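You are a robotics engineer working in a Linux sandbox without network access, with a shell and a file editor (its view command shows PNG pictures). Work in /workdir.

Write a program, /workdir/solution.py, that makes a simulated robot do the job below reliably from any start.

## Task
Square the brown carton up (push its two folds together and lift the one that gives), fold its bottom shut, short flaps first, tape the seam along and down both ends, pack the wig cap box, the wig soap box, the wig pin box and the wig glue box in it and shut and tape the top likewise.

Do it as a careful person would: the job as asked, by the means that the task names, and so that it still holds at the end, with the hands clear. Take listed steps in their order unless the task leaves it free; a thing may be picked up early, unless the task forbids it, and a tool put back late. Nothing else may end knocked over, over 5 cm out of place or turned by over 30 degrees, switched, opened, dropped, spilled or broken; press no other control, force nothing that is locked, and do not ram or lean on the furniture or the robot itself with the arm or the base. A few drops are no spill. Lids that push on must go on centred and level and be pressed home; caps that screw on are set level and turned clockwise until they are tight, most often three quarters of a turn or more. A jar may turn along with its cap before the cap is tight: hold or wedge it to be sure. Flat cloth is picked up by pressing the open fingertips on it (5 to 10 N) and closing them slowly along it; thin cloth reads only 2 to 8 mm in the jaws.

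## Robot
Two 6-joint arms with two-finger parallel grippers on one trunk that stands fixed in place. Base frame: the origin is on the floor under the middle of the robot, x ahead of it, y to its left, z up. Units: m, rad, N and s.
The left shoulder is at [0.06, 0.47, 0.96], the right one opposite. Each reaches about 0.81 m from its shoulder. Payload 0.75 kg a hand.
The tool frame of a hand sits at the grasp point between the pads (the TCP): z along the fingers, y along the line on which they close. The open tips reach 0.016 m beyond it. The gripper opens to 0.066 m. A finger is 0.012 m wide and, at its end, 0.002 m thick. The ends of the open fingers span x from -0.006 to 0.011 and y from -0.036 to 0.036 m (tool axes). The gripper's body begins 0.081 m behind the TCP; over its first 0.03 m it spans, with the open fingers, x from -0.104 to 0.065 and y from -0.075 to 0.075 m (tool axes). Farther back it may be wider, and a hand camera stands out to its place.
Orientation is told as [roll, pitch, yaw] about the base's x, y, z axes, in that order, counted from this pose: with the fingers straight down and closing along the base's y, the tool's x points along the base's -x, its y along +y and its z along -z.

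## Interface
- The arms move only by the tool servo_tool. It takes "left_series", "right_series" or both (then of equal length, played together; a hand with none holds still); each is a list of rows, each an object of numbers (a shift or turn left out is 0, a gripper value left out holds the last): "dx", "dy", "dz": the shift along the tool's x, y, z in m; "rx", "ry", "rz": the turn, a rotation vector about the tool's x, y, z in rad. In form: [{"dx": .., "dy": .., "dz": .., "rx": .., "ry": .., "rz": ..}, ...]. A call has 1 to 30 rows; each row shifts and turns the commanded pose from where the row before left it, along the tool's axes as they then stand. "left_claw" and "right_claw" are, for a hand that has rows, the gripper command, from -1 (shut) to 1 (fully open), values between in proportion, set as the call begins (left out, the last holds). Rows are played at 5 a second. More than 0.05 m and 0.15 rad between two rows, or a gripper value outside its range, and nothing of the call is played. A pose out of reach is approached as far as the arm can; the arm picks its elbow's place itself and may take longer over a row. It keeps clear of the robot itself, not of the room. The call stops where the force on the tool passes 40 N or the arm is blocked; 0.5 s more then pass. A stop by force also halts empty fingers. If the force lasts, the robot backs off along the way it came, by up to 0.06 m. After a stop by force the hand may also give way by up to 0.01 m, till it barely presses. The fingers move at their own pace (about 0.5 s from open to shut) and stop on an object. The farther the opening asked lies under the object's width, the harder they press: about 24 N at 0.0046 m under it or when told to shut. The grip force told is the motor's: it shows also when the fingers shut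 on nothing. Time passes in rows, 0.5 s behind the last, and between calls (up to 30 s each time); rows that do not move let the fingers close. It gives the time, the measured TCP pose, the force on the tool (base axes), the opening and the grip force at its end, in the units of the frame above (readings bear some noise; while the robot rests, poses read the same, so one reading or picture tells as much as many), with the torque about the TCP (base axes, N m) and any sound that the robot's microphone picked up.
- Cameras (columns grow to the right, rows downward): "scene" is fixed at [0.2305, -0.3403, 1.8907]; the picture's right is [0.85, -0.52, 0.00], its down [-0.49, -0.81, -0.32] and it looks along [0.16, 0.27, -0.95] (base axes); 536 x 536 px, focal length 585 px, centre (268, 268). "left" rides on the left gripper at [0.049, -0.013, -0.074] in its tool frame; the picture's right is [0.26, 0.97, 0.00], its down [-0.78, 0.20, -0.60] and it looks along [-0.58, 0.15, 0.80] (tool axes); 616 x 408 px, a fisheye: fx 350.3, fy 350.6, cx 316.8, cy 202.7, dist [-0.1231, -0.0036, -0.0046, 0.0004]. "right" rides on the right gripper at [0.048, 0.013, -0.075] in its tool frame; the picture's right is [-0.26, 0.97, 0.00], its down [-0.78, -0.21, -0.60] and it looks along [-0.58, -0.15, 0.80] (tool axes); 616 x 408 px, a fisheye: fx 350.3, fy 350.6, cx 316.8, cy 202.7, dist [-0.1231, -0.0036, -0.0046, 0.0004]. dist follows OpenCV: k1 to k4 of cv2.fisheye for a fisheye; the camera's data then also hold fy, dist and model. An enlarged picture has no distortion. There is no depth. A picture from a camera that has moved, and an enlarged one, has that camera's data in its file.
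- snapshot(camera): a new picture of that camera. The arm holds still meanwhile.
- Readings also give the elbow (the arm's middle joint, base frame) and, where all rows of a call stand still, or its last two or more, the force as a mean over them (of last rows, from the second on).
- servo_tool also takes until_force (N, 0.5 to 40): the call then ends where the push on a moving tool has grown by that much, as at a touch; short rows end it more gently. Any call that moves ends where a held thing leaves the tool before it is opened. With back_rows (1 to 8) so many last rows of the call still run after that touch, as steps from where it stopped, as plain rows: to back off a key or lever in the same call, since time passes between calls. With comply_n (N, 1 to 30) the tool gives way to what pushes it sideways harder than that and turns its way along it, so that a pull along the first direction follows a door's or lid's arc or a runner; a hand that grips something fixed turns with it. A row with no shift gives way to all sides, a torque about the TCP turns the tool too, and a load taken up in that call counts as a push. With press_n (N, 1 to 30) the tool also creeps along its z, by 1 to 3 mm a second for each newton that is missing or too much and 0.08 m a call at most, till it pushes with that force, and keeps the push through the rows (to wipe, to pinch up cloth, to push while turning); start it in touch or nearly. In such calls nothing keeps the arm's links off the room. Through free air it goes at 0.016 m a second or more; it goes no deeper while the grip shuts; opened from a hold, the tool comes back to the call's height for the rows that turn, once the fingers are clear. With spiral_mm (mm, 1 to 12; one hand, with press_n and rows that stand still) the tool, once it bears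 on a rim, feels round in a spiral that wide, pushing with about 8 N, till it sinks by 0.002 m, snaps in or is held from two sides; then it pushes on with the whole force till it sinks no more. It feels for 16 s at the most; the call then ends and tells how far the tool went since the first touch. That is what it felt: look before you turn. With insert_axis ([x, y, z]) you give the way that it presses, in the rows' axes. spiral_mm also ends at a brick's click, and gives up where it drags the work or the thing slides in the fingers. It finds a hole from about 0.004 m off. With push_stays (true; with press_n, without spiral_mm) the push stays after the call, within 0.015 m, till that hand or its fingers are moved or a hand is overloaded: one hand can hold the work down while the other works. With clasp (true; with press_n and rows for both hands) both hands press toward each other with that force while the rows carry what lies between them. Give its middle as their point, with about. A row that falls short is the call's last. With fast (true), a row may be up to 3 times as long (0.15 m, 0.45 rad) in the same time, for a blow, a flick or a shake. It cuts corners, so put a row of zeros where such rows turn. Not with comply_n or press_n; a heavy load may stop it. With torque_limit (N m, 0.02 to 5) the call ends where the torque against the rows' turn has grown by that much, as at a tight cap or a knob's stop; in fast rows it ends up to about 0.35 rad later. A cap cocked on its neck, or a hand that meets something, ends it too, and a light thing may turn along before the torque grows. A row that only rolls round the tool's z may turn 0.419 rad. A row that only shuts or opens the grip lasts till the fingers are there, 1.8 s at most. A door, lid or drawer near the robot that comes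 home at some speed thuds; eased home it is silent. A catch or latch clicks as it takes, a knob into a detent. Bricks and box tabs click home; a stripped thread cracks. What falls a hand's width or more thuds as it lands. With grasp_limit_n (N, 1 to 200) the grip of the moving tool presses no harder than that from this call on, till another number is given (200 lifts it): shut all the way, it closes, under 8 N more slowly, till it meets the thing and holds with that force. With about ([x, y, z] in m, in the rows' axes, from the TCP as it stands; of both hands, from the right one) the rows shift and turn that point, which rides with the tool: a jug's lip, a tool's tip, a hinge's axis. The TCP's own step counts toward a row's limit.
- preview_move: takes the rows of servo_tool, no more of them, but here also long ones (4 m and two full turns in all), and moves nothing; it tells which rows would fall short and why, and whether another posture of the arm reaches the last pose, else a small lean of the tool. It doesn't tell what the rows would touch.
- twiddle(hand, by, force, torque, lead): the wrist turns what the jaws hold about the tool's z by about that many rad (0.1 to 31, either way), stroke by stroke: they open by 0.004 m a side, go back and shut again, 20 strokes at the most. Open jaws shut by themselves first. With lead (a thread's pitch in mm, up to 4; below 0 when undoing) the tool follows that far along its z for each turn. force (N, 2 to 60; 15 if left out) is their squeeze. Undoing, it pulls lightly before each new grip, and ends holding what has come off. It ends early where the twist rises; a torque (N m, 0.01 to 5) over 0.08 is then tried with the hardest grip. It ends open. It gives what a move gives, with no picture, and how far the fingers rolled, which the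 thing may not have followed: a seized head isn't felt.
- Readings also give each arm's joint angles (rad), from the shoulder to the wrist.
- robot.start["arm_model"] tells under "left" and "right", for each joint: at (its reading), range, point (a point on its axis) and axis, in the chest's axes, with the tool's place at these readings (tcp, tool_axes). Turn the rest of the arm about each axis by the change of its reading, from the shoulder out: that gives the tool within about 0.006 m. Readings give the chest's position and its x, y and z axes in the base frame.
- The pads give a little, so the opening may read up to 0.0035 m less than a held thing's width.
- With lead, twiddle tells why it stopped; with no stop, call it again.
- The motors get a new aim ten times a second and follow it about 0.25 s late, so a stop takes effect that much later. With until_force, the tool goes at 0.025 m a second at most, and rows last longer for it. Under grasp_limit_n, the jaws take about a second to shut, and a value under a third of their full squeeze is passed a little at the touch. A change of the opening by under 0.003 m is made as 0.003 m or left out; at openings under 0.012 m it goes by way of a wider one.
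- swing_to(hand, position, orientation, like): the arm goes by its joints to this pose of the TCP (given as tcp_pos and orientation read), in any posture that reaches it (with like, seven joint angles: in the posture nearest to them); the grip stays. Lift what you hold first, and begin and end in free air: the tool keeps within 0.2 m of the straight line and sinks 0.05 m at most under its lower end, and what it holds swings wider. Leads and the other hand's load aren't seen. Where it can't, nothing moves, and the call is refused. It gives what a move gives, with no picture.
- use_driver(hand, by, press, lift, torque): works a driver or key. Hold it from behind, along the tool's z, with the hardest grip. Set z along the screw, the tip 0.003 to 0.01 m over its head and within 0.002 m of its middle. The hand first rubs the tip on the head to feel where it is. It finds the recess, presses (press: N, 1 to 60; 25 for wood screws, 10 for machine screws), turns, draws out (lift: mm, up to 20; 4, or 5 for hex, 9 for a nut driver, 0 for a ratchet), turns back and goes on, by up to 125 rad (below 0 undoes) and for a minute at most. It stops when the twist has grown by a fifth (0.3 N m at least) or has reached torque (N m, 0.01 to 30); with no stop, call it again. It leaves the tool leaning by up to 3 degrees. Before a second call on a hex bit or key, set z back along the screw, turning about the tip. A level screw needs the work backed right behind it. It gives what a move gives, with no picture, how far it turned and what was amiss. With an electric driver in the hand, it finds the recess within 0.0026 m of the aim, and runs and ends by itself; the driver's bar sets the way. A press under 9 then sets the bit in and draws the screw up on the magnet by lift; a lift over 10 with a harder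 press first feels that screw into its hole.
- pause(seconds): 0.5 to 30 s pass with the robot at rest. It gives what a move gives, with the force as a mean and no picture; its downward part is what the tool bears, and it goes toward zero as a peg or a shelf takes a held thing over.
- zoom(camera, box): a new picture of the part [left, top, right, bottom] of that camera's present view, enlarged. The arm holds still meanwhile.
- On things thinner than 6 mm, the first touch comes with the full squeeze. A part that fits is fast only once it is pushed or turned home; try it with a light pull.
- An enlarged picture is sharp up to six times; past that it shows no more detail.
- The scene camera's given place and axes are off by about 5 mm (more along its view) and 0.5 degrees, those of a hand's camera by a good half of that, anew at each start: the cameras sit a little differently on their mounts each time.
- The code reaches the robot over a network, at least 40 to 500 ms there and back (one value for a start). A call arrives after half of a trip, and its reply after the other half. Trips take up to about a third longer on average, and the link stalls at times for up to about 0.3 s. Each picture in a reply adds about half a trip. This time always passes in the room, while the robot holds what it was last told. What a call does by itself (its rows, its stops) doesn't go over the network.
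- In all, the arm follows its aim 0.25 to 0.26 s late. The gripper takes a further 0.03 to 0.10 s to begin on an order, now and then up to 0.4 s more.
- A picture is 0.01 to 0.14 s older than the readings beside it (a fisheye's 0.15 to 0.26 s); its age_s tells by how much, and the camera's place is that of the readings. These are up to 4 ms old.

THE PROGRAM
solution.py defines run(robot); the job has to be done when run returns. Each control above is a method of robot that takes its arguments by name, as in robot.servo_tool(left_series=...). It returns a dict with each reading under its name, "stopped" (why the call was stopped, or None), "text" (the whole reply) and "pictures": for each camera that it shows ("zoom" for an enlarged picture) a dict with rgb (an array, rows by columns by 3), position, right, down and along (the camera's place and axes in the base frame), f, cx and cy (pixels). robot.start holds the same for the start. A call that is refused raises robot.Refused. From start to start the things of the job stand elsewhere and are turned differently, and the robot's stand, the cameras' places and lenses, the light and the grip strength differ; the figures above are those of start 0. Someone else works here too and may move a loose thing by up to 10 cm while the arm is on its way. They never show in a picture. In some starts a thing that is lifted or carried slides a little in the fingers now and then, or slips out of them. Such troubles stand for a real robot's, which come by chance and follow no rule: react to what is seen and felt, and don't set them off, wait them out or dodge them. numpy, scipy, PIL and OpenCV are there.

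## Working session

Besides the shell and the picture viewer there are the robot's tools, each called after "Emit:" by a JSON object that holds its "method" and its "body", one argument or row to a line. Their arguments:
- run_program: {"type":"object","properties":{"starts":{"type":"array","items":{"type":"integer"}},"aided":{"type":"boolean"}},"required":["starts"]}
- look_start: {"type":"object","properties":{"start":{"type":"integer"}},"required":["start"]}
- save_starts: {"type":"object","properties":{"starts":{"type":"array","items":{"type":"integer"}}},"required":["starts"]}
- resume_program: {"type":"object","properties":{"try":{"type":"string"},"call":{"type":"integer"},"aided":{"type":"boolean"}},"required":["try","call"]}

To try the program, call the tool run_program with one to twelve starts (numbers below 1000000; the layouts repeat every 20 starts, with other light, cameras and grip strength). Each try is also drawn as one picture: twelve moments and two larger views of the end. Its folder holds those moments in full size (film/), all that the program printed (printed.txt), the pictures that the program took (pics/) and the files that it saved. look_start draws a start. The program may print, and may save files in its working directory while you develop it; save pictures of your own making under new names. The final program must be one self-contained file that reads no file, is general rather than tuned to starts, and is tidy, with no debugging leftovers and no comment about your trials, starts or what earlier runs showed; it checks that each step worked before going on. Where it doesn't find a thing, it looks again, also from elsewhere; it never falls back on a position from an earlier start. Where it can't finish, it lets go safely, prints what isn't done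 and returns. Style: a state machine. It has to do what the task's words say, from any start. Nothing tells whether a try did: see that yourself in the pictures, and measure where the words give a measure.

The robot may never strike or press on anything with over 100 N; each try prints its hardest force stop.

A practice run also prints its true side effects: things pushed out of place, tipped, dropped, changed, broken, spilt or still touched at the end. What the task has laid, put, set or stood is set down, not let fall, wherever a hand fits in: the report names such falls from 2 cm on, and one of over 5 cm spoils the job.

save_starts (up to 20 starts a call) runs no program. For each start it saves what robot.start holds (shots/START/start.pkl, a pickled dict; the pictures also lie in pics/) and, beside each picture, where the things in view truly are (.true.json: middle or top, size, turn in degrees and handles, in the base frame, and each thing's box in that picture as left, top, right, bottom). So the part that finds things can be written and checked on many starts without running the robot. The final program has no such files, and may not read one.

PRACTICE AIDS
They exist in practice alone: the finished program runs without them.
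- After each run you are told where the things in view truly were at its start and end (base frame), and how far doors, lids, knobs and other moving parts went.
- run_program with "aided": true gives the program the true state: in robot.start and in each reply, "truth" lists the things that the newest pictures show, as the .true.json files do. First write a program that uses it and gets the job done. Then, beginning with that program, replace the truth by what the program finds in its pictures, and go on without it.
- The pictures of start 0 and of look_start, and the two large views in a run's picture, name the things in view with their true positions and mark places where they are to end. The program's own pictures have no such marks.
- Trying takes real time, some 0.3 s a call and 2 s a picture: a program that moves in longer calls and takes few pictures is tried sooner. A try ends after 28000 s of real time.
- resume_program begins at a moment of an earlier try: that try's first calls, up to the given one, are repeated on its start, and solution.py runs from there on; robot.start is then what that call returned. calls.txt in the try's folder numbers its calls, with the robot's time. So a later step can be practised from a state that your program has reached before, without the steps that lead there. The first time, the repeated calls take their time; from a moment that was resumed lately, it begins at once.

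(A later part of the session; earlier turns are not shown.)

```bash
cd /workdir; cat src/c_carton.py src/d_plan.py src/m_hands.py src/m_survey.py
```

```text
# ---------------------------------------------------------------- the carton

LENGTH, WIDTH, HEIGHT, FLAP, CARD = 0.22, 0.15, 0.101, 0.076, 0.0035
WALLS = ("front", "left", "back", "right")
ENDS = {"lower": -1.0, "upper": 1.0}
FLAPS = [(wall, end) for end in ENDS for wall in WALLS]


class Carton:
    """Pose and shape. Its x runs along the seams to the left, its y from front to back wall, its z along the tube."""

    def __init__(self, T, corner=np.pi / 2, flaps=(0,) * 8):
        self.T, self.corner, self.flaps = T, corner, np.array(flaps, float)

    def at(self, T):
        return Carton(T, self.corner, self.flaps)

    def folded(self, walls, angle):
        """The same carton with the upper flaps of some walls at another angle."""
        flaps = self.flaps.copy()
        flaps[[FLAPS.index((wall, "upper")) for wall in walls]] = angle
        return Carton(self.T, self.corner, flaps)

    def flipped(self):
        """The same carton, told with its two ends swapped."""
        return Carton(self.T @ np.diag([1.0, -1, -1, 1]), np.pi - self.corner, self.flaps[[6, 5, 4, 7, 2, 1, 0, 3]])

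    def facing(self, heading):
        """The same carton, told with its x within a quarter turn of a heading."""
        if self.T[:3, 0] @ rot(Z, heading)[:, 0] > 0:
            return self
        return Carton(self.T @ np.diag([-1.0, -1, 1, 1]), self.corner, self.flaps[[2, 3, 0, 1, 6, 7, 4, 5]])

    def panels(self):
        """By name: a frame at the middle (x along the hinge, z out of the carton) and the half sizes."""
        slant = np.array([-np.cos(self.corner), np.sin(self.corner), 0])
        found = {}
        for wall, along, middle, size, half in (("front", X, -slant * WIDTH / 2, LENGTH, HEIGHT / 2),
                                                ("left", slant, X * LENGTH / 2, WIDTH, HEIGHT / 2 - CARD),
                                                ("back", -X, slant * WIDTH / 2, LENGTH, HEIGHT / 2),
                                                ("right", -slant, -X * LENGTH / 2, WIDTH, HEIGHT / 2 - CARD)):
            out = np.array([along[1], -along[0], 0])
            middle = middle + out * CARD / 2
            found[wall] = self.T @ pose(middle, np.array([along, Z, out]).T), np.array([size / 2, half, CARD / 2])
            for end, s in ENDS.items():
                angle = self.flaps[FLAPS.index((wall, end))]
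                reach = s * Z * np.cos(angle) - out * np.sin(angle)
                axes = np.array([s * along, reach, out * np.cos(angle) + s * Z * np.sin(angle)]).T
                found[wall, end] = (self.T @ pose(middle + s * half * Z + reach * FLAP / 2, axes),
                                    np.array([size / 2 - 0.001, FLAP / 2, CARD / 2]))
        return found

    def blocks(self, but=()):
        return [panel for name, panel in self.panels().items() if name not in but]

    def corners(self):
        return np.concatenate([apply(T, SIGNS * half) for T, half in self.blocks()])

    def on_table(self, R, place, lift=0.0):
        """The same carton turned to these axes, its middle over a place and its lowest edge on the table."""
        low = self.at(pose(R=R)).corners()[:, 2].min()
        return self.at(pose([place[0], place[1], TABLE + lift - low], R))

    def on_flap(self, wall, r, off=0.0):
        """A point on the outside of an upper flap, this far from the middle of its hinge."""
        return apply(self.panels()[wall, "upper"][0], [0, r - FLAP / 2, CARD / 2 + off])




# ---------------------------------------------------------------- keeping clear

def hand_balls(hand, width):
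    """The hand as balls (x, y, z, radius) in its tool frame; the fingertips come first."""
    balls = []
    for back in (3, 11, 20, 30, 42, 55, 68, 80):
        radius, half = min(2.5 + 0.1 * back, 9), min(5.3 + 0.27 * back, 27)
        across = 500 * width + min(1 + 0.44 * back, 27) - radius
        balls += [(x * (half - radius), s * across, back, radius) for s in (-1, 1) for x in (-1, 1)]
    balls += [(x, y, 102, 13) for x in (-8, 8) for y in np.linspace(-63, 63, 8)]
    balls += [(52, -13 * SIDE[hand], 95, 16), (34, -13 * SIDE[hand], 108, 12), (-42, 0, 140, 15)]
    balls += [(x, y, back, 16) for x in (-70, -90) for y in (-10, 10) for back in (133, 146)]
    balls += [(0, 0, back, 32) for back in (132, 160, 188, 216)]
    return np.array(balls) * [0.001, 0.001, -0.001, 0.001] + [0, 0, TIP, 0]


FINGERTIPS = 16


def arm_balls(hand, q, T, shape):
    """Centres and radii of hand and forearm for a row of postures."""
    lean = q[:, 1] + q[:, 2]
    fore = np.stack([np.cos(q[:, 0]) * np.sin(lean), np.sin(q[:, 0]) * np.sin(lean), np.cos(lean)], -1)
    wrist = T[:, :3, 3] - HAND * T[:, :3, 2]
    links = wrist[:, None] - fore[:, None] * np.linspace(0.04, FOREARM, 6)[:, None]
    centres = np.einsum("nij,bj->nbi", T[:, :3, :3], shape[:, :3]) + T[:, None, :3, 3]
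    return np.concatenate([centres, links], 1), np.r_[shape[:, 3], np.full(6, 0.035)]


def distances(points, blocks):
    """How far each point lies from the nearest of some blocks, given as (frame, half sizes)."""
    if not blocks:
        return np.full(points.shape[:-1], np.inf)
    frames, halves = np.array([b[0] for b in blocks]), np.array([b[1] for b in blocks])
    axes = frames[:, :3, :3].transpose(1, 0, 2).reshape(3, -1)
    origins = np.einsum("mi,mij->mj", frames[:, :3, 3], frames[:, :3, :3])
    beyond = np.abs((points @ axes).reshape(*points.shape[:-1], -1, 3) - origins) - halves
    return (np.linalg.norm(np.maximum(beyond, 0), axis=-1) + np.minimum(beyond.max(-1), 0)).min(-1)


def block(low, high):
    low, high = np.array(low, float), np.array(high, float)
    return pose((low + high) / 2), (high - low) / 2


TRUNK = [block((-0.4, -0.7, 0.3), (0.16, 0.7, 0.89))]
TABLE_TOP = block((-1, -2, 0), (2, 2, TABLE))


def postures(hand, T):
    """Joint angles for a row of poses: with the wrist bent one way, and bent the other."""
    w = T[:, :3, 3] - HAND * T[:, :3, 2] - shoulder(hand)
    upper, bend = np.hypot(UPPER, ELBOW_SET), np.arctan2(ELBOW_SET, UPPER)
    cosine = ((w * w).sum(1) - upper ** 2 - FOREARM ** 2) / (2 * upper * FOREARM)
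    elbow = np.arccos(np.clip(cosine, -1, 1))
    lean = np.arctan2(np.hypot(w[:, 0], w[:, 1]), w[:, 2])
    lean -= np.arctan2(FOREARM * np.sin(elbow), upper + FOREARM * np.cos(elbow))
    arm = [np.arctan2(w[:, 1], w[:, 0]), lean - bend, elbow + bend - np.maximum(cosine - 1, 0)]
    fore = Rotation.from_euler("ZY", np.column_stack([arm[0], lean + elbow])).as_matrix()
    M = fore.transpose(0, 2, 1) @ T[:, :3, :3]
    return [np.column_stack(arm + [np.arctan2(s * M[:, 1, 2], s * M[:, 0, 2]), s * np.arccos(np.clip(M[:, 2, 2], -1, 1)),
                                   np.arctan2(s * M[:, 2, 1], -s * M[:, 2, 0])]) for s in (1, -1)]


def strain(q):
    """A cost for a row of postures; from 100 on they can't be gone through."""
    ends = np.minimum(q - Q_LOW, Q_HIGH - q).min()
    elbow, wrist = q[:, 2].min() - STRETCHED, np.abs(q[:, 4]).min()
    jump = np.abs(np.diff(q, axis=0)).max() if len(q) > 1 else 0
    lack = max(0.08 - ends, 0.04 - elbow, 0.15 - wrist, jump - 1.2)
    return (100 + 100 * lack if lack > 0 else 0) + sum(
        weight * max(0, 1 - value / ample) ** 2 for weight, value, ample in ((4, ends, 0.5), (6, elbow, 0.6), (5, wrist, 0.6)))


def dense(path, step=0.02, turn=0.15):
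    """A path with poses filled in, and for each of them the number of the nearest given pose."""
    poses, numbers = [path[0]], [0]
    for i, (A, B) in enumerate(zip(path, path[1:])):
        far, angle = gap(A, B)
        count = int(max(far / step, angle / turn)) + 1
        poses += [blend(A, B, (k + 1) / count) for k in range(count)]
        numbers += [i + round((k + 1) / count) for k in range(count)]
    return np.array(poses), np.array(numbers)


def arm_blocks(hand, q, width):
    """An arm as blocks, for the other one to keep clear of."""
    T = forward(hand, q)
    parts = [((0, 0, 17), (11, 500 * width + 10, 18)), ((0, 0, 62), (26, 500 * width + 26, 27)), ((0, 0, 102), (21, 76, 13)),
             ((45, -13 * SIDE[hand], 100), (22, 16, 20)), ((-68, 0, 139), (38, 26, 22)), ((0, 0, 180), (32, 32, 68))]
    blocks = [(T @ pose(np.array(at) * [0.001, 0.001, -0.001] + TIP * Z), np.array(half) / 1000) for at, half in parts]
    fore = rot(Z, q[0]) @ rot(Y, q[1] + q[2])
    return blocks + [(pose(T[:3, 3] - HAND * T[:3, 2] - fore[:, 2] * FOREARM / 2, fore), np.array([0.035, 0.035, 0.18]))]


def gaps(hand, q, T, shape, blocks, skip=0):
    """The least gap between the arm and the blocks in each of some postures."""
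    centres, radii = arm_balls(hand, q, T, shape)
    return (distances(centres[:, skip:], blocks) - radii[skip:]).min(1)


def tight(room_left, ample):
    return 8 * max(0, 1 - room_left / ample) ** 2


class Way:
    """A path for one hand, with the joint angles that go with it and its cost."""

    def __init__(self, hand, key, path, q, cost):
        self.hand, self.key, self.path, self.q, self.cost = hand, key, path, q, cost
        self.gap = self.graze = np.inf


def choose(hand, options, shape, fixed, scenes=None, near=None, ample=0.02):
    """The best of some paths, given as (key, cost, poses).

    scenes gives, for a key, two lists of blocks for each pose: those to keep clear of, and those that the fingertips work on.
    """
    ways = []
    for key, cost, path in options:
        for q in postures(hand, np.array(path)):
            away = 0 if near is None else 0.2 * np.abs(q[0] - near)[3:].sum()
            ways.append(Way(hand, key, path, q, cost + strain(q) + away))
    ways.sort(key=lambda way: way.cost)
    best = None
    for way in ways:
        if best is not None and way.cost >= best.cost:
            break
        T, bare = np.array(way.path), way.cost
        way.gap = min(gaps(hand, way.q, T, shape, fixed).min(), gaps(hand, way.q, T, shape, [TABLE_TOP], 2 * FINGERTIPS).min())
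        way.cost = bare + tight(way.gap, ample)
        for i, (avoided, touched) in list(enumerate(scenes(way.key) if scenes else []))[::-1]:
            if best is not None and way.cost >= best.cost:
                break
            way.gap = min(way.gap, gaps(hand, way.q[i:i + 1], T[i:i + 1], shape, avoided)[0])
            way.graze = min(way.graze, gaps(hand, way.q[i:i + 1], T[i:i + 1], shape, touched, FINGERTIPS)[0])
            way.cost = bare + tight(way.gap, ample) + tight(way.graze + 0.004, 0.012) / 2
        if best is None or way.cost < best.cost:
            best = way
    return best


def detours(hand, start, goal, shape, blocks):
    """Ways from one posture to another: straight away, a swing by the joints, and straight in; the best first."""
    def straight(q, rise, inward):
        T = forward(hand, q)
        back = unit((shoulder(hand) - T[:3, 3]) * [1, 1, 0])
        if rise + inward == 0:
            return 0, q
        poses = dense([T, shifted(T, rise * Z + inward * back)])[0]
        Q = follow(hand, q, poses[1:])
        clear = gaps(hand, Q, poses, shape, blocks)
        stuck = min(room(p) for p in Q[1:]) < 0.02 or np.abs(np.diff(Q, axis=0)).max() > 0.4
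        return 0.6 + 4 * (rise + inward) + 100 * stuck + 3 * tight(clear[1:].min() + 0.002 - min(clear[0], 0), min(max(clear[0], 0.004), 0.02)), Q[-1]

    def swung(*through):
        cost = 0
        for a, b in zip(through, through[1:]):
            Q = np.linspace(a, b, int(np.abs(b - a).max() / 0.08) + 2)
            T = np.array([forward(hand, q) for q in Q])
            chord = np.linspace(T[0, :3, 3], T[-1, :3, 3], len(T))
            strays = np.linalg.norm(T[:, :3, 3] - chord, axis=1).max() > 0.18 or T[:, 2, 3].min() < chord[:, 2].min() - 0.04
            cost += 0.5 + 50 * strays + 3 * tight(gaps(hand, Q, T, shape, blocks).min(), 0.045)
        return cost

    steps = ((0, 0), (0.04, 0), (0.08, 0.03), (0.14, 0.08), (0.2, 0.12), (0.03, 0.08), (0.08, 0.16), (0.3, 0.15))
    outs, ins = ([straight(q, *step) for step in steps] for q in (start, goal))
    found = []
    for cost, a, b in sorted(((c + d, a, b) for c, a in outs for d, b in ins), key=lambda way: way[0]):
        if found and cost + 0.5 > min(way[0] for way in found) + 0.5:
            break
        found.append((cost + swung(a, b), [a, b]))
        if found[-1][0] > cost + 2:
            middle = np.r_[0.6 * (a[0] + b[0]) / 2, -0.5, 1.7, (a[3:] + b[3:]) / 2]
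            found.append((cost + swung(a, middle, b), [a, middle, b]))
    return sorted(found, key=lambda way: way[0])


# ---------------------------------------------------------------- the work place

TRAYS = ("order tray", "gun tray")
GUN_PARTS = (((37, 9, 0), 0, (54, 23, 29)), ((37, 9, 0), 45, (54, 23, 29)), ((37, 9, 0), 90, (54, 23, 29)), ((37, 9, 0), 135, (54, 23, 29)),
             ((-80, -17.5, 0), 0, (74, 11, 17)), ((115, -40, 0), 0, (39, 23, 29)))


def parts(name, T, half):
    if name != GUN:
        return [(T, half)]
    return [(T @ pose(np.array(at) / 1000, rot(Z, rad(turn))), np.array(size) / 1000) for at, turn, size in GUN_PARTS]


def tip_pose(tip, R, edge=0.0):
    """The tool pose that puts the middle of the fingertips, or an edge of them, at a point."""
    return pose(tip - R @ [edge, 0, TIP], R)


def other(hand):
    return HANDS[hand == "left"]


class Bench:
    """The robot with what it knows of the things round it."""

    def __init__(self, robot):
        self.robot, self.body = robot, Body(robot)
        self.things, self.carton = {}, None
        self.loads = {hand: np.zeros((0, 4)) for hand in HANDS}

    def shape(self, hand, width=None):
        return np.r_[hand_balls(hand, self.body[hand].width if width is None else width), self.loads[hand]]

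    def fixed(self, but=()):
        """The trunk and the known things, as blocks."""
        return TRUNK + [part for name, thing in self.things.items() if name not in but for part in parts(name, *thing)]

    def free_place(self, place, heading):
        """The place nearest to a wanted one, to its left or right, where the standing carton keeps off the trays."""
        rim = np.array([(x * (LENGTH / 2 + CARD), y * (WIDTH / 2 + CARD), 0) for x in np.linspace(-1, 1, 21) for y in np.linspace(-1, 1, 15)])
        trays = [self.things[name] for name in TRAYS if name in self.things]
        for aside in sorted(np.arange(-0.1, 0.16, 0.004), key=abs):
            if distances(rim @ rot(Z, heading).T + [place[0], place[1] + aside, TABLE + 0.005], trays).min() > 0.012:
                return np.array([place[0], place[1] + aside])
        raise Trouble("there is no room for the carton between the trays")

    def arm(self, hand):
        return arm_blocks(hand, self.body[hand].joints, self.body[hand].width)

    def travel(self, hand, q, width=None):
        """Bring a hand to a posture, round all that is known to be in the way."""
        arm = self.body[hand]
        blocks = self.fixed() + [TABLE_TOP] + self.arm(other(hand)) + (self.carton.blocks() if self.carton else [])
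        shape = self.shape(hand, max(arm.width, width or 0))
        start = arm.q
        if np.abs(q - start).max() < 0.06 and abs((width or arm.width) - arm.width) < 0.003:
            return self.body.move(0.15, **{hand: forward(hand, q)})
        for cost, through in detours(hand, start, q, shape, blocks)[:3]:
            self.note("travel", hand, round(cost, 1), len(through))
            if cost > 30:
                break
            try:
                if through[0] is not start:
                    self.body.move(0.2, **{hand: forward(hand, through[0])})
                for posture in through[1:]:
                    self.body.swing(hand, forward(hand, posture), posture)
            except self.robot.Refused:
                self.note("refused")
                start = arm.q
                continue
            claws = {} if width is None else {hand: width}
            if through[-1] is not q or claws:
                self.body.move(0.15, claws, **{hand: forward(hand, q)})
            return
        raise Trouble("the %s hand finds no free way" % hand)

    def enter(self, way, width=None):
        self.note(way.hand, way.key, "cost %.1f gap %.0f graze %.0f" % (way.cost, way.gap * 1000, way.graze * 1000), way.q[0].round(2), way.q[-1].round(2))
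        if way.cost > 100:
            raise Trouble("the %s hand can't get at its work" % way.hand)
        self.travel(way.hand, way.q[0], width)

    def note(self, *words):
        pass




# ---------------------------------------------------------------- looking round

LOOKOUTS = np.array([(0.3, -0.5, 2.4, 0.1, 0.6, -0.7), (-0.2, -0.4, 2.5, 0.4, 1.1, -1.1), (-0.2, 0.3, 1.1, 0.3, 1.3, -1.8),
                     (1.2, -0.1, 2.2, -1.1, 1.4, -1.0), (0.8, -0.2, 2.0, -0.9, 0.8, -0.4), (1.2, -0.2, 2.2, -0.7, 0.8, 0.3),
                     (0.8, 0.1, 1.8, 0.1, 1.0, 0.2), (0.2, -0.4, 2.0, 0.0, 1.1, -0.6)])


def mirrored(hand, q):
    """A posture of the right arm, as the given arm takes it."""
    s = -SIDE[hand]
    return q * np.array([s, 1, 1, s, 1, s])


def leaning_sheet(points):
    """The block of the leaflet that stands behind the work: the plane with the most spots on it."""
    points = points[distances(points, [block((0.45, -0.45, TABLE + 0.02), (1.05, 0.65, TABLE + 0.3))]) < 0]
    if len(points) < 100:
        return None
    a, b, c = points[np.random.default_rng(0).integers(len(points), size=(3, 300))]
    normals = unit(np.cross(b - a, c - a))
    on = (np.abs(points @ normals.T - (a * normals).sum(1)) < 0.005) & (np.abs(normals[:, 0]) > 0.3)
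    points = points[on[:, on.sum(0).argmax()]]
    normal = np.linalg.svd(points - points.mean(0), full_matrices=False)[2][2]
    R = aim(normal, Z)
    left, right = np.percentile(points @ R[:, 0], (1, 99))
    foot = points.mean(0) - R[:, 1] * (points[:, 2].mean() - TABLE) / R[2, 1]
    middle = foot + R[:, 0] * ((left + right) / 2 - foot @ R[:, 0]) + 0.15 * R[:, 1]
    return pose(middle, R), np.array([(right - left) / 2 + 0.03, 0.15, 0.005])


class Surveyor(Bench):

    def view(self, hand):
        return View(self.robot.snapshot(camera=hand)["pictures"][hand], self.body[hand], self.gains[hand])

    def calibrate(self):
        """Look over the table from many postures, and find the errors of the arms from what the pictures have in common."""
        self.gains = {hand: np.ones(3, np.float32) for hand in HANDS}
        views = [View(self.robot.start["pictures"][hand], self.body[hand], self.gains[hand]) for hand in HANDS]
        for hand in HANDS:
            for q in mirrored(hand, LOOKOUTS) + [0.25 * (hand == "right"), 0, 0, 0, 0, 0]:
                self.body.swing(hand, forward(hand, q), q)
                self.robot.pause(seconds=0.5)
                views.append(self.view(hand))
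        sightings = Sightings(views)
        errors, meeting = sightings.fit()
        self.note("calibrated", meeting, len(sightings.pairs), [(e * np.r_[[57.3] * 6, [1000] * 3, [57.3] * 3]).round(2) for e in errors.values()])
        if meeting < 500:
            raise Trouble("the pictures have too little in common to calibrate the arms by")
        self.body.correct(errors)
        self.mounts = {view.hand: view.mount for view in views}
        self.gains = {hand: white_balance([view for view in views if view.hand == hand]) for hand in HANDS}
        for view in views:
            view.errors, view.T, view.gains = errors[view.hand], view.placed(errors[view.hand]), self.gains[view.hand]
        return views, sightings.points(errors)

    def watch(self, hand, target, offsets):
        """Bring a hand's camera to one of some offsets from a point, which then shows between the open fingers."""
        options = [((number, roll), number / 2, [pose(target + offset, aim(-offset, X) @ rot(Z, rad(roll)) @ rot(X, rad(-9))) @ inv(self.mounts[hand])])
                   for number, offset in enumerate(np.array(offsets)) for roll in range(0, 360, 20)]
        blocks = self.fixed() + self.arm(other(hand)) + (self.carton.blocks() if self.carton else [])
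        self.enter(choose(hand, options, hand_balls(hand, JAW), blocks, None, self.body[hand].joints, 0.05), JAW)

    def park(self, hand):
        """Take a hand out of the way, to where its camera sees the carton."""
        s = SIDE[hand]
        self.watch(hand, self.carton.T[:3, 3], [(-0.1, 0.3 * s, 0.31), (-0.03, 0.33 * s, 0.3), (-0.13, 0.33 * s, 0.26)])

    def carton_views(self, hands=HANDS):
        for hand in hands:
            self.park(hand)
        self.robot.pause(seconds=0.5)
        return [self.view(hand) for hand in hands]
```

```bash
cd /workdir; cat src/e_eyes.py src/f_edges.py src/g_colours.py
```

```text
# ---------------------------------------------------------------- pictures

FINGER = np.array([(-6, -1, -2), (6, -1, -2), (6, 3, -2), (-6, 3, -2), (-24, 5, 72), (24, 5, 72), (24, 30, 58), (20, 42, 80),
                   (-30, 9, 100), (-20, 50, 100)]) / 1000


class View:
    """A picture from a hand's camera, whose axes are the picture's right, its down and the line of sight."""

    def __init__(self, picture, arm, gains):
        self.rgb, self.gains, self.hand, self.motors, self.width = picture["rgb"], gains, arm.hand, arm.motors, arm.width
        axes = Rotation.from_matrix(np.column_stack([picture[name] for name in ("right", "down", "along")])).as_matrix()
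        self.mount = inv(forward(arm.hand, arm.motors)) @ pose(picture["position"], axes)
        self.focal = np.array([picture["f"], picture.get("fy", picture["f"])])
        self.centre = np.array([picture["cx"], picture["cy"]]) - 0.5
        self.angles = np.linspace(0, 1.25, 500)
        self.radii = self.angles * (1 + sum(k * self.angles ** (2 * i + 2) for i, k in enumerate(picture["dist"])))
        self.errors, self.T = arm.errors, self.placed(arm.errors)

    def placed(self, errors):
        return forward(self.hand, self.motors + errors[:6]) @ pose(errors[6:9], rot(errors[9:])) @ self.mount

    def pixels(self, points):
        """Column and row at which points show; far outside of the picture for those behind the camera."""
        local = (points - self.T[:3, 3]) @ self.T[:3, :3]
        aside = np.hypot(local[..., 0], local[..., 1]) + 1e-12
        radius = np.interp(np.arctan2(aside, local[..., 2]), self.angles, self.radii, right=2.0)
        return self.centre + self.focal * local[..., :2] * (radius / aside)[..., None]

    def rays(self, pixels):
        """The directions of pixels, in the camera's axes."""
        plane = (pixels - self.centre) / self.focal
        radius = np.linalg.norm(plane, axis=-1, keepdims=True) + 1e-12
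        angle = np.interp(radius, self.radii, self.angles)
        return np.concatenate([plane / radius * np.sin(angle), np.cos(angle)], -1)

    def outline(self, points):
        """Pixels all round the outline of a convex solid; none if it reaches too far behind the camera."""
        rays = unit(points - self.T[:3, 3])
        local = rays @ aim(rays.mean(0), self.T[:3, 1])
        if rays.mean(0) @ self.T[:3, 2] < 0.2 or local[:, 2].min() < 0.1:
            return np.zeros((0, 2))
        hull = rays[cv2.convexHull((local[:, :2] / local[:, 2:]).astype(np.float32), returnPoints=False)[:, 0]]
        hull = np.r_[hull, hull[:1]]
        along = np.r_[0, np.cumsum(np.linalg.norm(np.diff(hull, axis=0), axis=1))]
        steps = np.linspace(0, along[-1], 241)
        return self.pixels(self.T[:3, 3] + np.column_stack([np.interp(steps, along, side) for side in hull.T]))

    def free(self, blocks=()):
        """Which pixels show the room, hidden neither by the hand's own fingers nor by some blocks."""
        mask = np.zeros(self.rgb.shape[:2], np.uint8)
        cv2.circle(mask, self.centre.astype(int), int(0.89 * self.focal[0]), 1, -1)
        tool = forward(self.hand, self.motors + self.errors[:6])
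        fingers = [apply(tool, (FINGER + self.width / 2 * Y) * [1, side, -1] + TIP * Z) for side in (1, -1)]
        for solid in fingers + [apply(T, SIGNS * half) for T, half in blocks]:
            ring = self.outline(solid)
            if len(ring):
                cv2.fillPoly(mask, [ring.astype(np.int32)], 0)
        return cv2.erode(mask, disc(3))


WOOD = np.float32([205, 162, 114])


def blur(picture, sigma):
    return cv2.GaussianBlur(picture, (0, 0), sigma)


def disc(radius):
    return cv2.getStructuringElement(cv2.MORPH_ELLIPSE, (2 * radius + 1,) * 2)


def white_balance(views):
    """The gains that give the wood in some pictures of the table its usual colour."""
    pixels = np.concatenate([view.rgb[view.free() > 0][::16] for view in views]).astype(np.float32)
    red, green, blue = pixels.T
    return WOOD / np.median(pixels[(red > 110) & (red < 240) & (red > 1.1 * green) & (green > 1.22 * blue)], 0)


def read_out(picture, pixels):
    """A picture's values at a two-dimensional array of places; zero outside of it."""
    return cv2.remap(picture, pixels.astype(np.float32), None, cv2.INTER_LINEAR)


# ---------------------------------------------------------------- finding the arms' own errors

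USUAL_ERRORS = np.r_[rad([0.8, 0.6, 0.8, 2.5, 2.5, 3]), [0.003] * 3, [0.004] * 3]


def marks(view):
    """Distinct spots of a picture: their pixels, and descriptions to know them again by."""
    grey = cv2.resize(cv2.cvtColor(view.rgb, cv2.COLOR_RGB2GRAY), None, fx=2, fy=2, interpolation=cv2.INTER_CUBIC)
    spots, looks = cv2.SIFT_create(2000, contrastThreshold=0.02).detectAndCompute(grey, None)
    return np.array([spot.pt for spot in spots]) / 2 - 0.375, np.sqrt(looks / (looks.sum(1, keepdims=True) + 1e-6))


class Sightings:
    """Spots that show in two of some views, each with the numbers of these views and its rays from them."""

    def __init__(self, views, most=70):
        found, rows = [marks(view) for view in views], []
        for a, b in zip(*np.triu_indices(len(views), 1)):
            likeness = found[a][1] @ found[b][1].T
            best = likeness.argmax(1)
            second, first = np.partition(likeness, -2, axis=1)[:, -2:].T
            sure = (1 - first < 0.6 * (1 - second)) & (likeness.argmax(0)[best] == np.arange(len(best)))
            here, there = found[a][0][sure], found[b][0][best[sure]]
            picks = np.random.default_rng(0).permutation(np.flatnonzero(np.linalg.norm(here - there, axis=1) > 4))[:most]
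            rows.append(np.c_[np.tile([a, b], (len(picks), 1)), views[a].rays(here[picks]), views[b].rays(there[picks])])
        rows = np.concatenate(rows)
        self.views, self.pairs, self.rays = views, rows[:, :2].astype(int), rows[:, 2:].reshape(-1, 2, 3)

    def lines(self, errors):
        cameras = np.array([view.placed(errors[view.hand]) for view in self.views])[self.pairs]
        return cameras[..., :3, 3], np.einsum("npij,npj->npi", cameras[..., :3, :3], self.rays)

    def misses(self, errors):
        """The angle by which the two rays of each spot pass each other."""
        origins, rays = self.lines(errors)
        base = unit(origins[:, 1] - origins[:, 0])
        spread = (np.cross(rays, base[:, None]) ** 2).sum((1, 2))
        return (np.cross(rays[:, 0], rays[:, 1]) * base).sum(1) / np.sqrt(spread + 1e-4)

    def fit(self):
        """The errors of the arms that make the rays meet, and how many pairs of rays then do."""
        def named(values):
            return dict(zip(HANDS, values.reshape(2, -1) * USUAL_ERRORS))

        def cost(values, scale):
            miss = self.misses(named(values)) / scale
            return np.r_[0.5 * np.sign(miss) * np.sqrt(np.log1p(miss ** 2)), values]

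        values = np.zeros(2 * len(USUAL_ERRORS))
        for scale in (0.03, 0.008, 0.002, 0.001):
            values = least_squares(cost, values, args=(scale,), max_nfev=12).x
        return named(values), int((np.abs(self.misses(named(values))) < 0.002).sum())

    def points(self, errors):
        """Where the spots are, as far as their rays meet at a good angle."""
        origins, rays = self.lines(errors)
        normal = np.cross(rays[:, 0], rays[:, 1])
        far = (np.cross(origins[:, 1] - origins[:, 0], rays[:, 1]) * normal).sum(1) / (normal ** 2).sum(1)
        good = (np.abs(self.misses(errors)) < 0.002) & (np.linalg.norm(normal, axis=1) > 0.15) & (far > 0.1)
        return (origins[:, 0] + far[:, None] * rays[:, 0])[good]


# ---------------------------------------------------------------- fitting outlines to the edges in pictures

DIRECTIONS = 12
PEN,PRI=0.03,8
COARSE, MIDDLING, FINE = 4.5, 2.2, 1.0


class Edges:
    """How much more clearly than its neighbourhood each pixel of a view lies on an edge, by direction and coarseness."""

    def __init__(self, view, hidden=()):
        self.view = view
        picture = blur(np.log(view.rgb.astype(np.float32) + 15), 0.8)
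        across, down = (cv2.Sobel(picture, -1, *order, scale=0.125) for order in ((1, 0), (0, 1)))
        free = view.free(hidden) > 0
        u, v = np.mgrid[-9:10, -9:10][::-1]
        self.maps = {size: [] for size in (COARSE, MIDDLING, FINE)}
        for angle in np.arange(DIRECTIONS) * np.pi / DIRECTIONS:
            c, s = float(np.cos(angle)), float(np.sin(angle))
            stroke = np.exp(-((u * c + v * s) / 4.0) ** 2 / 2 - ((v * c - u * s) / 0.5) ** 2 / 2).astype(np.float32)
            slope = cv2.filter2D(down * c - across * s, -1, stroke / stroke.sum())
            sharp = np.sqrt(((slope - 0.8 * blur(slope, 2.5)) ** 2).mean(2))
            clear = sharp ** 2 / (sharp ** 2 + 0.012 ** 2) * free
            for size, maps in self.maps.items():
                maps.append((blur(clear, 0.7 * size) - blur(clear, 3 * size) / np.maximum(blur(free.astype(np.float32), 3 * size), 0.2)) * free)
        self.maps = {size: np.pad(np.array(maps), ((0, 0), (1, 1), (1, 1))) for size, maps in self.maps.items()}

    def support(self, points, steps, size, shifts):
        """The length in pixels of some short pieces of outline, and how much of it lies on edges for each shift.

        Pieces that cover each other count once.
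        """
        middle, ahead = self.view.pixels(np.array([points, points + steps / 2])).astype(np.float32)
        length, way = 2 * np.linalg.norm(ahead - middle, axis=1), unit(ahead - middle).astype(np.float32)
        normal = way[:, ::-1] * np.float32([-1, 1])
        along, aside = (np.abs(axis @ middle.T - (axis * middle).sum(1, keepdims=True)) for axis in (way, normal))
        shared = np.clip((length + length[:, None]) / 2 - along, 0, np.minimum(length, length[:, None]))
        covered = (shared * np.clip(1.3 - aside / (2.5 * size), 0, 1) * (np.abs(way @ way.T) > 0.96)).sum(1)
        length = length ** 2 / (covered + 1e-6)
        maps = self.maps[size]
        at = np.clip(self.view.pixels(points + shifts[:, None]) + 1, 0, np.array(maps.shape[:0:-1]) - 1)
        at[..., 1] += np.round(np.arctan2(way[:, 1], way[:, 0]) / np.pi * DIRECTIONS) % DIRECTIONS * maps.shape[1]
        return length.sum(), read_out(maps.reshape(-1, maps.shape[2]), at) @ length


def rims(blocks, eye, step=0.016):
    """The edges of flat blocks that face an eye, in short pieces: their middles, and the vectors along them."""
    points, steps = [], []
    for T, half in blocks:
        local = (eye - T[:3, 3]) @ T[:3, :3]
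        face = np.sign(local[2]) * half[2] * T[:3, 2]
        for along, aside in ((0, 1), (1, 0)):
            count = int(2 * half[along] / step) + 1
            run = np.outer((2 * np.arange(count) + 1) / count - 1, half[along] * T[:3, along]) + T[:3, 3]
            side = np.sign(local[aside]) * half[aside] * T[:3, aside]
            lines = [face + side, face - side] + [side - face] * bool(abs(local[aside]) > half[aside])
            points += [run + line for line in lines]
            steps.append(np.tile(2 * half[along] / count * T[:3, along], (len(lines) * count, 1)))
    return np.concatenate(points), np.concatenate(steps)


def in_sight(points, eye, blocks):
    """Which points no flat block hides from an eye."""
    frames, halves = np.array([inv(T) for T, _ in blocks]), np.array([half for _, half in blocks])
    near = np.einsum("mij,nj->nmi", frames[:, :3, :3], points) + frames[:, :3, 3]
    way = np.einsum("mij,nj->nmi", frames[:, :3, :3], unit(eye - points))
    far = -near[..., 2] / (way[..., 2] + 1e-9)
    within = (np.abs(near + far[..., None] * way)[..., :2] < halves[:, :2] + 0.0012).all(-1)
    return ~(within & (far > 0.0005)).any(1)


def outline_support(edges, blocks, size, shifts=np.zeros((1, 3))):
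    """The length in sight of the blocks' outlines in some views, and how much of it lies on edges for each shift."""
    total, found = 0.0, np.zeros(len(shifts))
    for picture in edges:
        points, steps = rims(blocks, picture.view.T[:3, 3])
        seen = in_sight(points, picture.view.T[:3, 3], blocks)
        length, support = picture.support(points[seen], steps[seen], size, shifts)
        total, found = total + length, found + support
    return total, found


def climb(score, values, steps, rounds=3):
    """The values near the given ones that score best, found by trying steps that get smaller."""
    values, best = np.array(values, float), score(values)
    for scale in 0.5 ** np.arange(rounds):
        for _ in range(6):
            before = best
            for step in np.diag(steps * scale)[np.flatnonzero(steps)]:
                for trial in (values + step, values - step):
                    gained = score(trial)
                    if gained > best:
                        values, best = trial, gained
                        break
            if best == before:
                break
    return values, best


def grid(reach, step):
    run = np.arange(-round(reach / step), round(reach / step) + 1) * step
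    return np.array([(x, y, 0) for x in run for y in run])


def fit_carton(edges, guess, reach=0.03, turn=rad(15)):
    """The carton that fits some views best, resting on the table as a guess does, and the share of its outline that shows."""
    def made(values):
        x, y, heading, corner = values[:4]
        return Carton(guess.T, corner, np.r_[guess.flaps[:4], values[4:]]).on_table(rot(Z, heading) @ guess.T[:3, :3], (x, y))

    def score(size):
        def scored(values):
            length, support = outline_support(edges, made(values).blocks(), size)
            return support[0] - PEN * length - PRI * np.abs(values - start)[3:].sum()
        return scored

    start = np.r_[guess.T[:2, 3], 0, guess.corner, guess.flaps[4:]]
    shifts, tops = grid(reach, 0.005), []
    for heading in np.linspace(-turn, turn, 2 * round(turn / rad(3)) + 1):
        values = start + heading * np.eye(8)[2]
        support = outline_support(edges, made(values).blocks(), COARSE, shifts)[1]
        tops.append((support.max(), values + np.r_[shifts[support.argmax(), :2], np.zeros(6)]))
    values = max(tops, key=lambda top: top[0])[1]
    rigid = np.r_[0.003, 0.003, rad(2), rad(2), np.zeros(4)]
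    values = climb(score(MIDDLING), values, rigid, 1)[0]
    for flap, most in zip(np.eye(8)[[4, 6, 5, 7]], (90, 90, 114, 114)) if guess.T[2, 2] > 0.9 else []:
        values = max((values + flap * (angle - values @ flap) for angle in rad(np.arange(most, -55, -4))), key=score(MIDDLING))
    values = climb(score(FINE), values, rigid * 0.6 + rad(2) * (rigid == 0) * (guess.T[2, 2] > 0.9), 2)[0]
    length, support = outline_support(edges, made(values).blocks(), FINE)
    return made(values), support[0] / length


# ---------------------------------------------------------------- finding things by their colours

GUN = "red tape gun"
BOXES = {"wig cap box": (0.1, 0.052, 0.034), "wig soap box": (0.085, 0.055, 0.032),
         "wig pin box": (0.075, 0.045, 0.028), "wig glue box": (0.09, 0.036, 0.03)}
TRAY_FLOOR = TABLE + 0.004
GUN_HALF = np.array([0.1535, 0.0625, 0.029])
HANDLE = np.concatenate([SIGNS * half for half in ((60, 7, 13), (57, 10, 13), (57, 7, 16))]) / 1000 + [-0.0935, -0.0175, 0]
HUB = np.array([(37 + 37 * np.cos(a), 9 + 37 * np.sin(a), 27) for a in np.arange(20) * np.pi / 10]) / 1000


def over(value, softness=0.05):
    return np.clip(value / softness + 0.5, 0, 1)


class Colours:
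    """How far each pixel of a view shows wood or card, the robot, tape, or the colour that marks one of the things."""

    def __init__(self, view, hidden=()):
        self.view, self.free = view, view.free(hidden).astype(np.float32)
        raw = blur(view.rgb.astype(np.float32), 0.7)
        red, green, blue = (np.log(raw * view.gains + 6) - np.log(WOOD + 6)).transpose(2, 0, 1)
        red = np.where(raw[..., 0] > 245, np.maximum(red, green), red)
        r, b = red - green, blue - green
        lit = over(raw.max(2) - 30, 15) * self.free
        self.marks = {name: lit * mark for name, mark in zip([GUN, *BOXES], (
            over(r - 0.25) * over(b + 0.15) * over(0.75 * r - b),
            over(r - 0.08) * over(b - 0.18) * over(b - 0.75 * r) * over(r + 0.28 - b),
            over(-0.38 - r) * over(b - 0.05) * over(raw.max(2) - 70, 20),
            over(r + 0.15) * over(b - 0.55) * over(b - r - 0.33),
            over(-0.4 - b) * over(-0.03 - 0.13 * b - r)))}
        self.orange = lit * over(-0.2 - b) * (1 - self.marks["wig glue box"])
        self.plain = lit * over(0.12 - np.abs(r)) * over(0.17 - np.abs(b))
        self.dark = np.maximum(1 - lit, over(100 - raw.max(2), 30) * over(b - 0.12) * (1 - sum(self.marks.values()).clip(0, 1)))
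        self.rb = r, b

    def weights(self, name):
        """How much each pixel speaks for lying within the outline of a thing."""
        own = self.marks[name]
        if name == GUN:
            return (own - 0.6 * (1 - own) * (1 - self.dark) * (1 - self.orange)).astype(np.float32)
        others = (sum(self.marks.values()) - own).clip(0, 1)
        return (0.6 * own + (1 - self.dark) * (0.4 - 1.1 * self.plain - 0.7 * others)).astype(np.float32)


class Cover:
    """Sums of a view's weights within outlines."""

    def __init__(self, picture, name):
        self.view = picture.view
        self.sums = np.pad(np.cumsum(np.dstack([picture.weights(name), picture.free]), 1), ((0, 0), (1, 0), (0, 0)))

    def within(self, points):
        """The sum within the outline of a convex solid, and the number of its pixels."""
        ring = self.view.outline(points)
        if not len(ring):
            return np.zeros(2)
        ring = np.clip(ring + [0.5, 0], 0, np.array(self.sums.shape[1::-1]) - 1)
        total = np.diff(ring[:, 1]) @ read_out(self.sums, (ring[None, 1:] + ring[None, :-1]) / 2)[0]
        return total * np.sign(np.diff(ring[:, 1]) @ (ring[1:, 0] + ring[:-1, 0]))


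def solids(name, T, half, eye):
    """The convex parts of a thing that show its colour to an eye."""
    if name != GUN:
        return [apply(T, SIGNS * half)]
    return [apply(T, part) for part in [HANDLE] + [HUB] * bool((eye - apply(T, HUB[0])) @ T[:3, 2] > 0)]


def covered(covers, name, T, half):
    """The weights within a thing's outlines in some views, and the number of these pixels."""
    return sum((cover.within(part) for cover in covers for part in solids(name, T, half, cover.view.T[:3, 3])), np.zeros(2))


def plan_places(z, step):
    x, y = np.meshgrid(np.arange(0.12, 0.9, step), np.arange(-0.7, 0.8, step), indexing="ij")
    return np.stack([x, y, np.full(x.shape, z)], -1)


def spot_thing(colours, name, half, foot, step=0.004):
    """Where a thing that rests at some height roughly is, going by a plan of its colour."""
    places = plan_places(foot + 2 * half[2], step)
    votes = seen = 0
    for picture in colours:
        view = picture.view
        weight = ((view.T[2, 3] - TABLE) / ((places - view.T[:3, 3]) ** 2).sum(-1)) ** 2
        mark, shown = read_out(np.dstack([picture.marks[name], 1 - picture.dark]).astype(np.float32), view.pixels(places)).transpose(2, 0, 1)
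        votes, seen = votes + weight * mark, seen + weight * shown
    plan, found = (votes / (seen + 1)).astype(np.float32), []
    for heading in rad(np.arange(0, 360 if name == GUN else 180, 10)):
        shape = np.zeros((81, 81), np.float32)
        for part in solids(name, pose(R=rot(Z, heading)), half, Z):
            cv2.fillConvexPoly(shape, cv2.convexHull(np.round(part[:, 1::-1] / step + 40).astype(np.int32)), 1)
        match = cv2.filter2D(plan, -1, shape / shape.sum())
        found.append((match.max(), pose(places.reshape(-1, 3)[match.argmax()] - half[2] * Z, rot(Z, heading))))
    return max(found, key=lambda top: top[0])[1]


def fit_thing(colours, name, half, guess):
    """The pose near a guess, at its height, in which a thing fits some views best, and how well it does."""
    covers = [Cover(picture, name) for picture in colours]

    def made(values):
        return pose(guess[:3, 3] + [values[0], values[1], 0], rot(Z, values[2]) @ guess[:3, :3])

    def score(values):
        return covered(covers, name, made(values), half)[0]

    covers = [cover for cover in covers if covered([cover], name, guess, half)[1] > 100]
    tries = sorted((shift + turn * Z for shift in grid(0.03, 0.015) for turn in rad([0] if name == GUN else range(-60, 91, 30))), key=score)
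    T = made(max((climb(score, values, np.array([0.008, 0.008, rad(8)]), 5) for values in tries[-3:]), key=lambda fit: fit[1])[0])
    weight, pixels = covered(covers, name, T, half)
    return T, weight / (pixels + 300)
```

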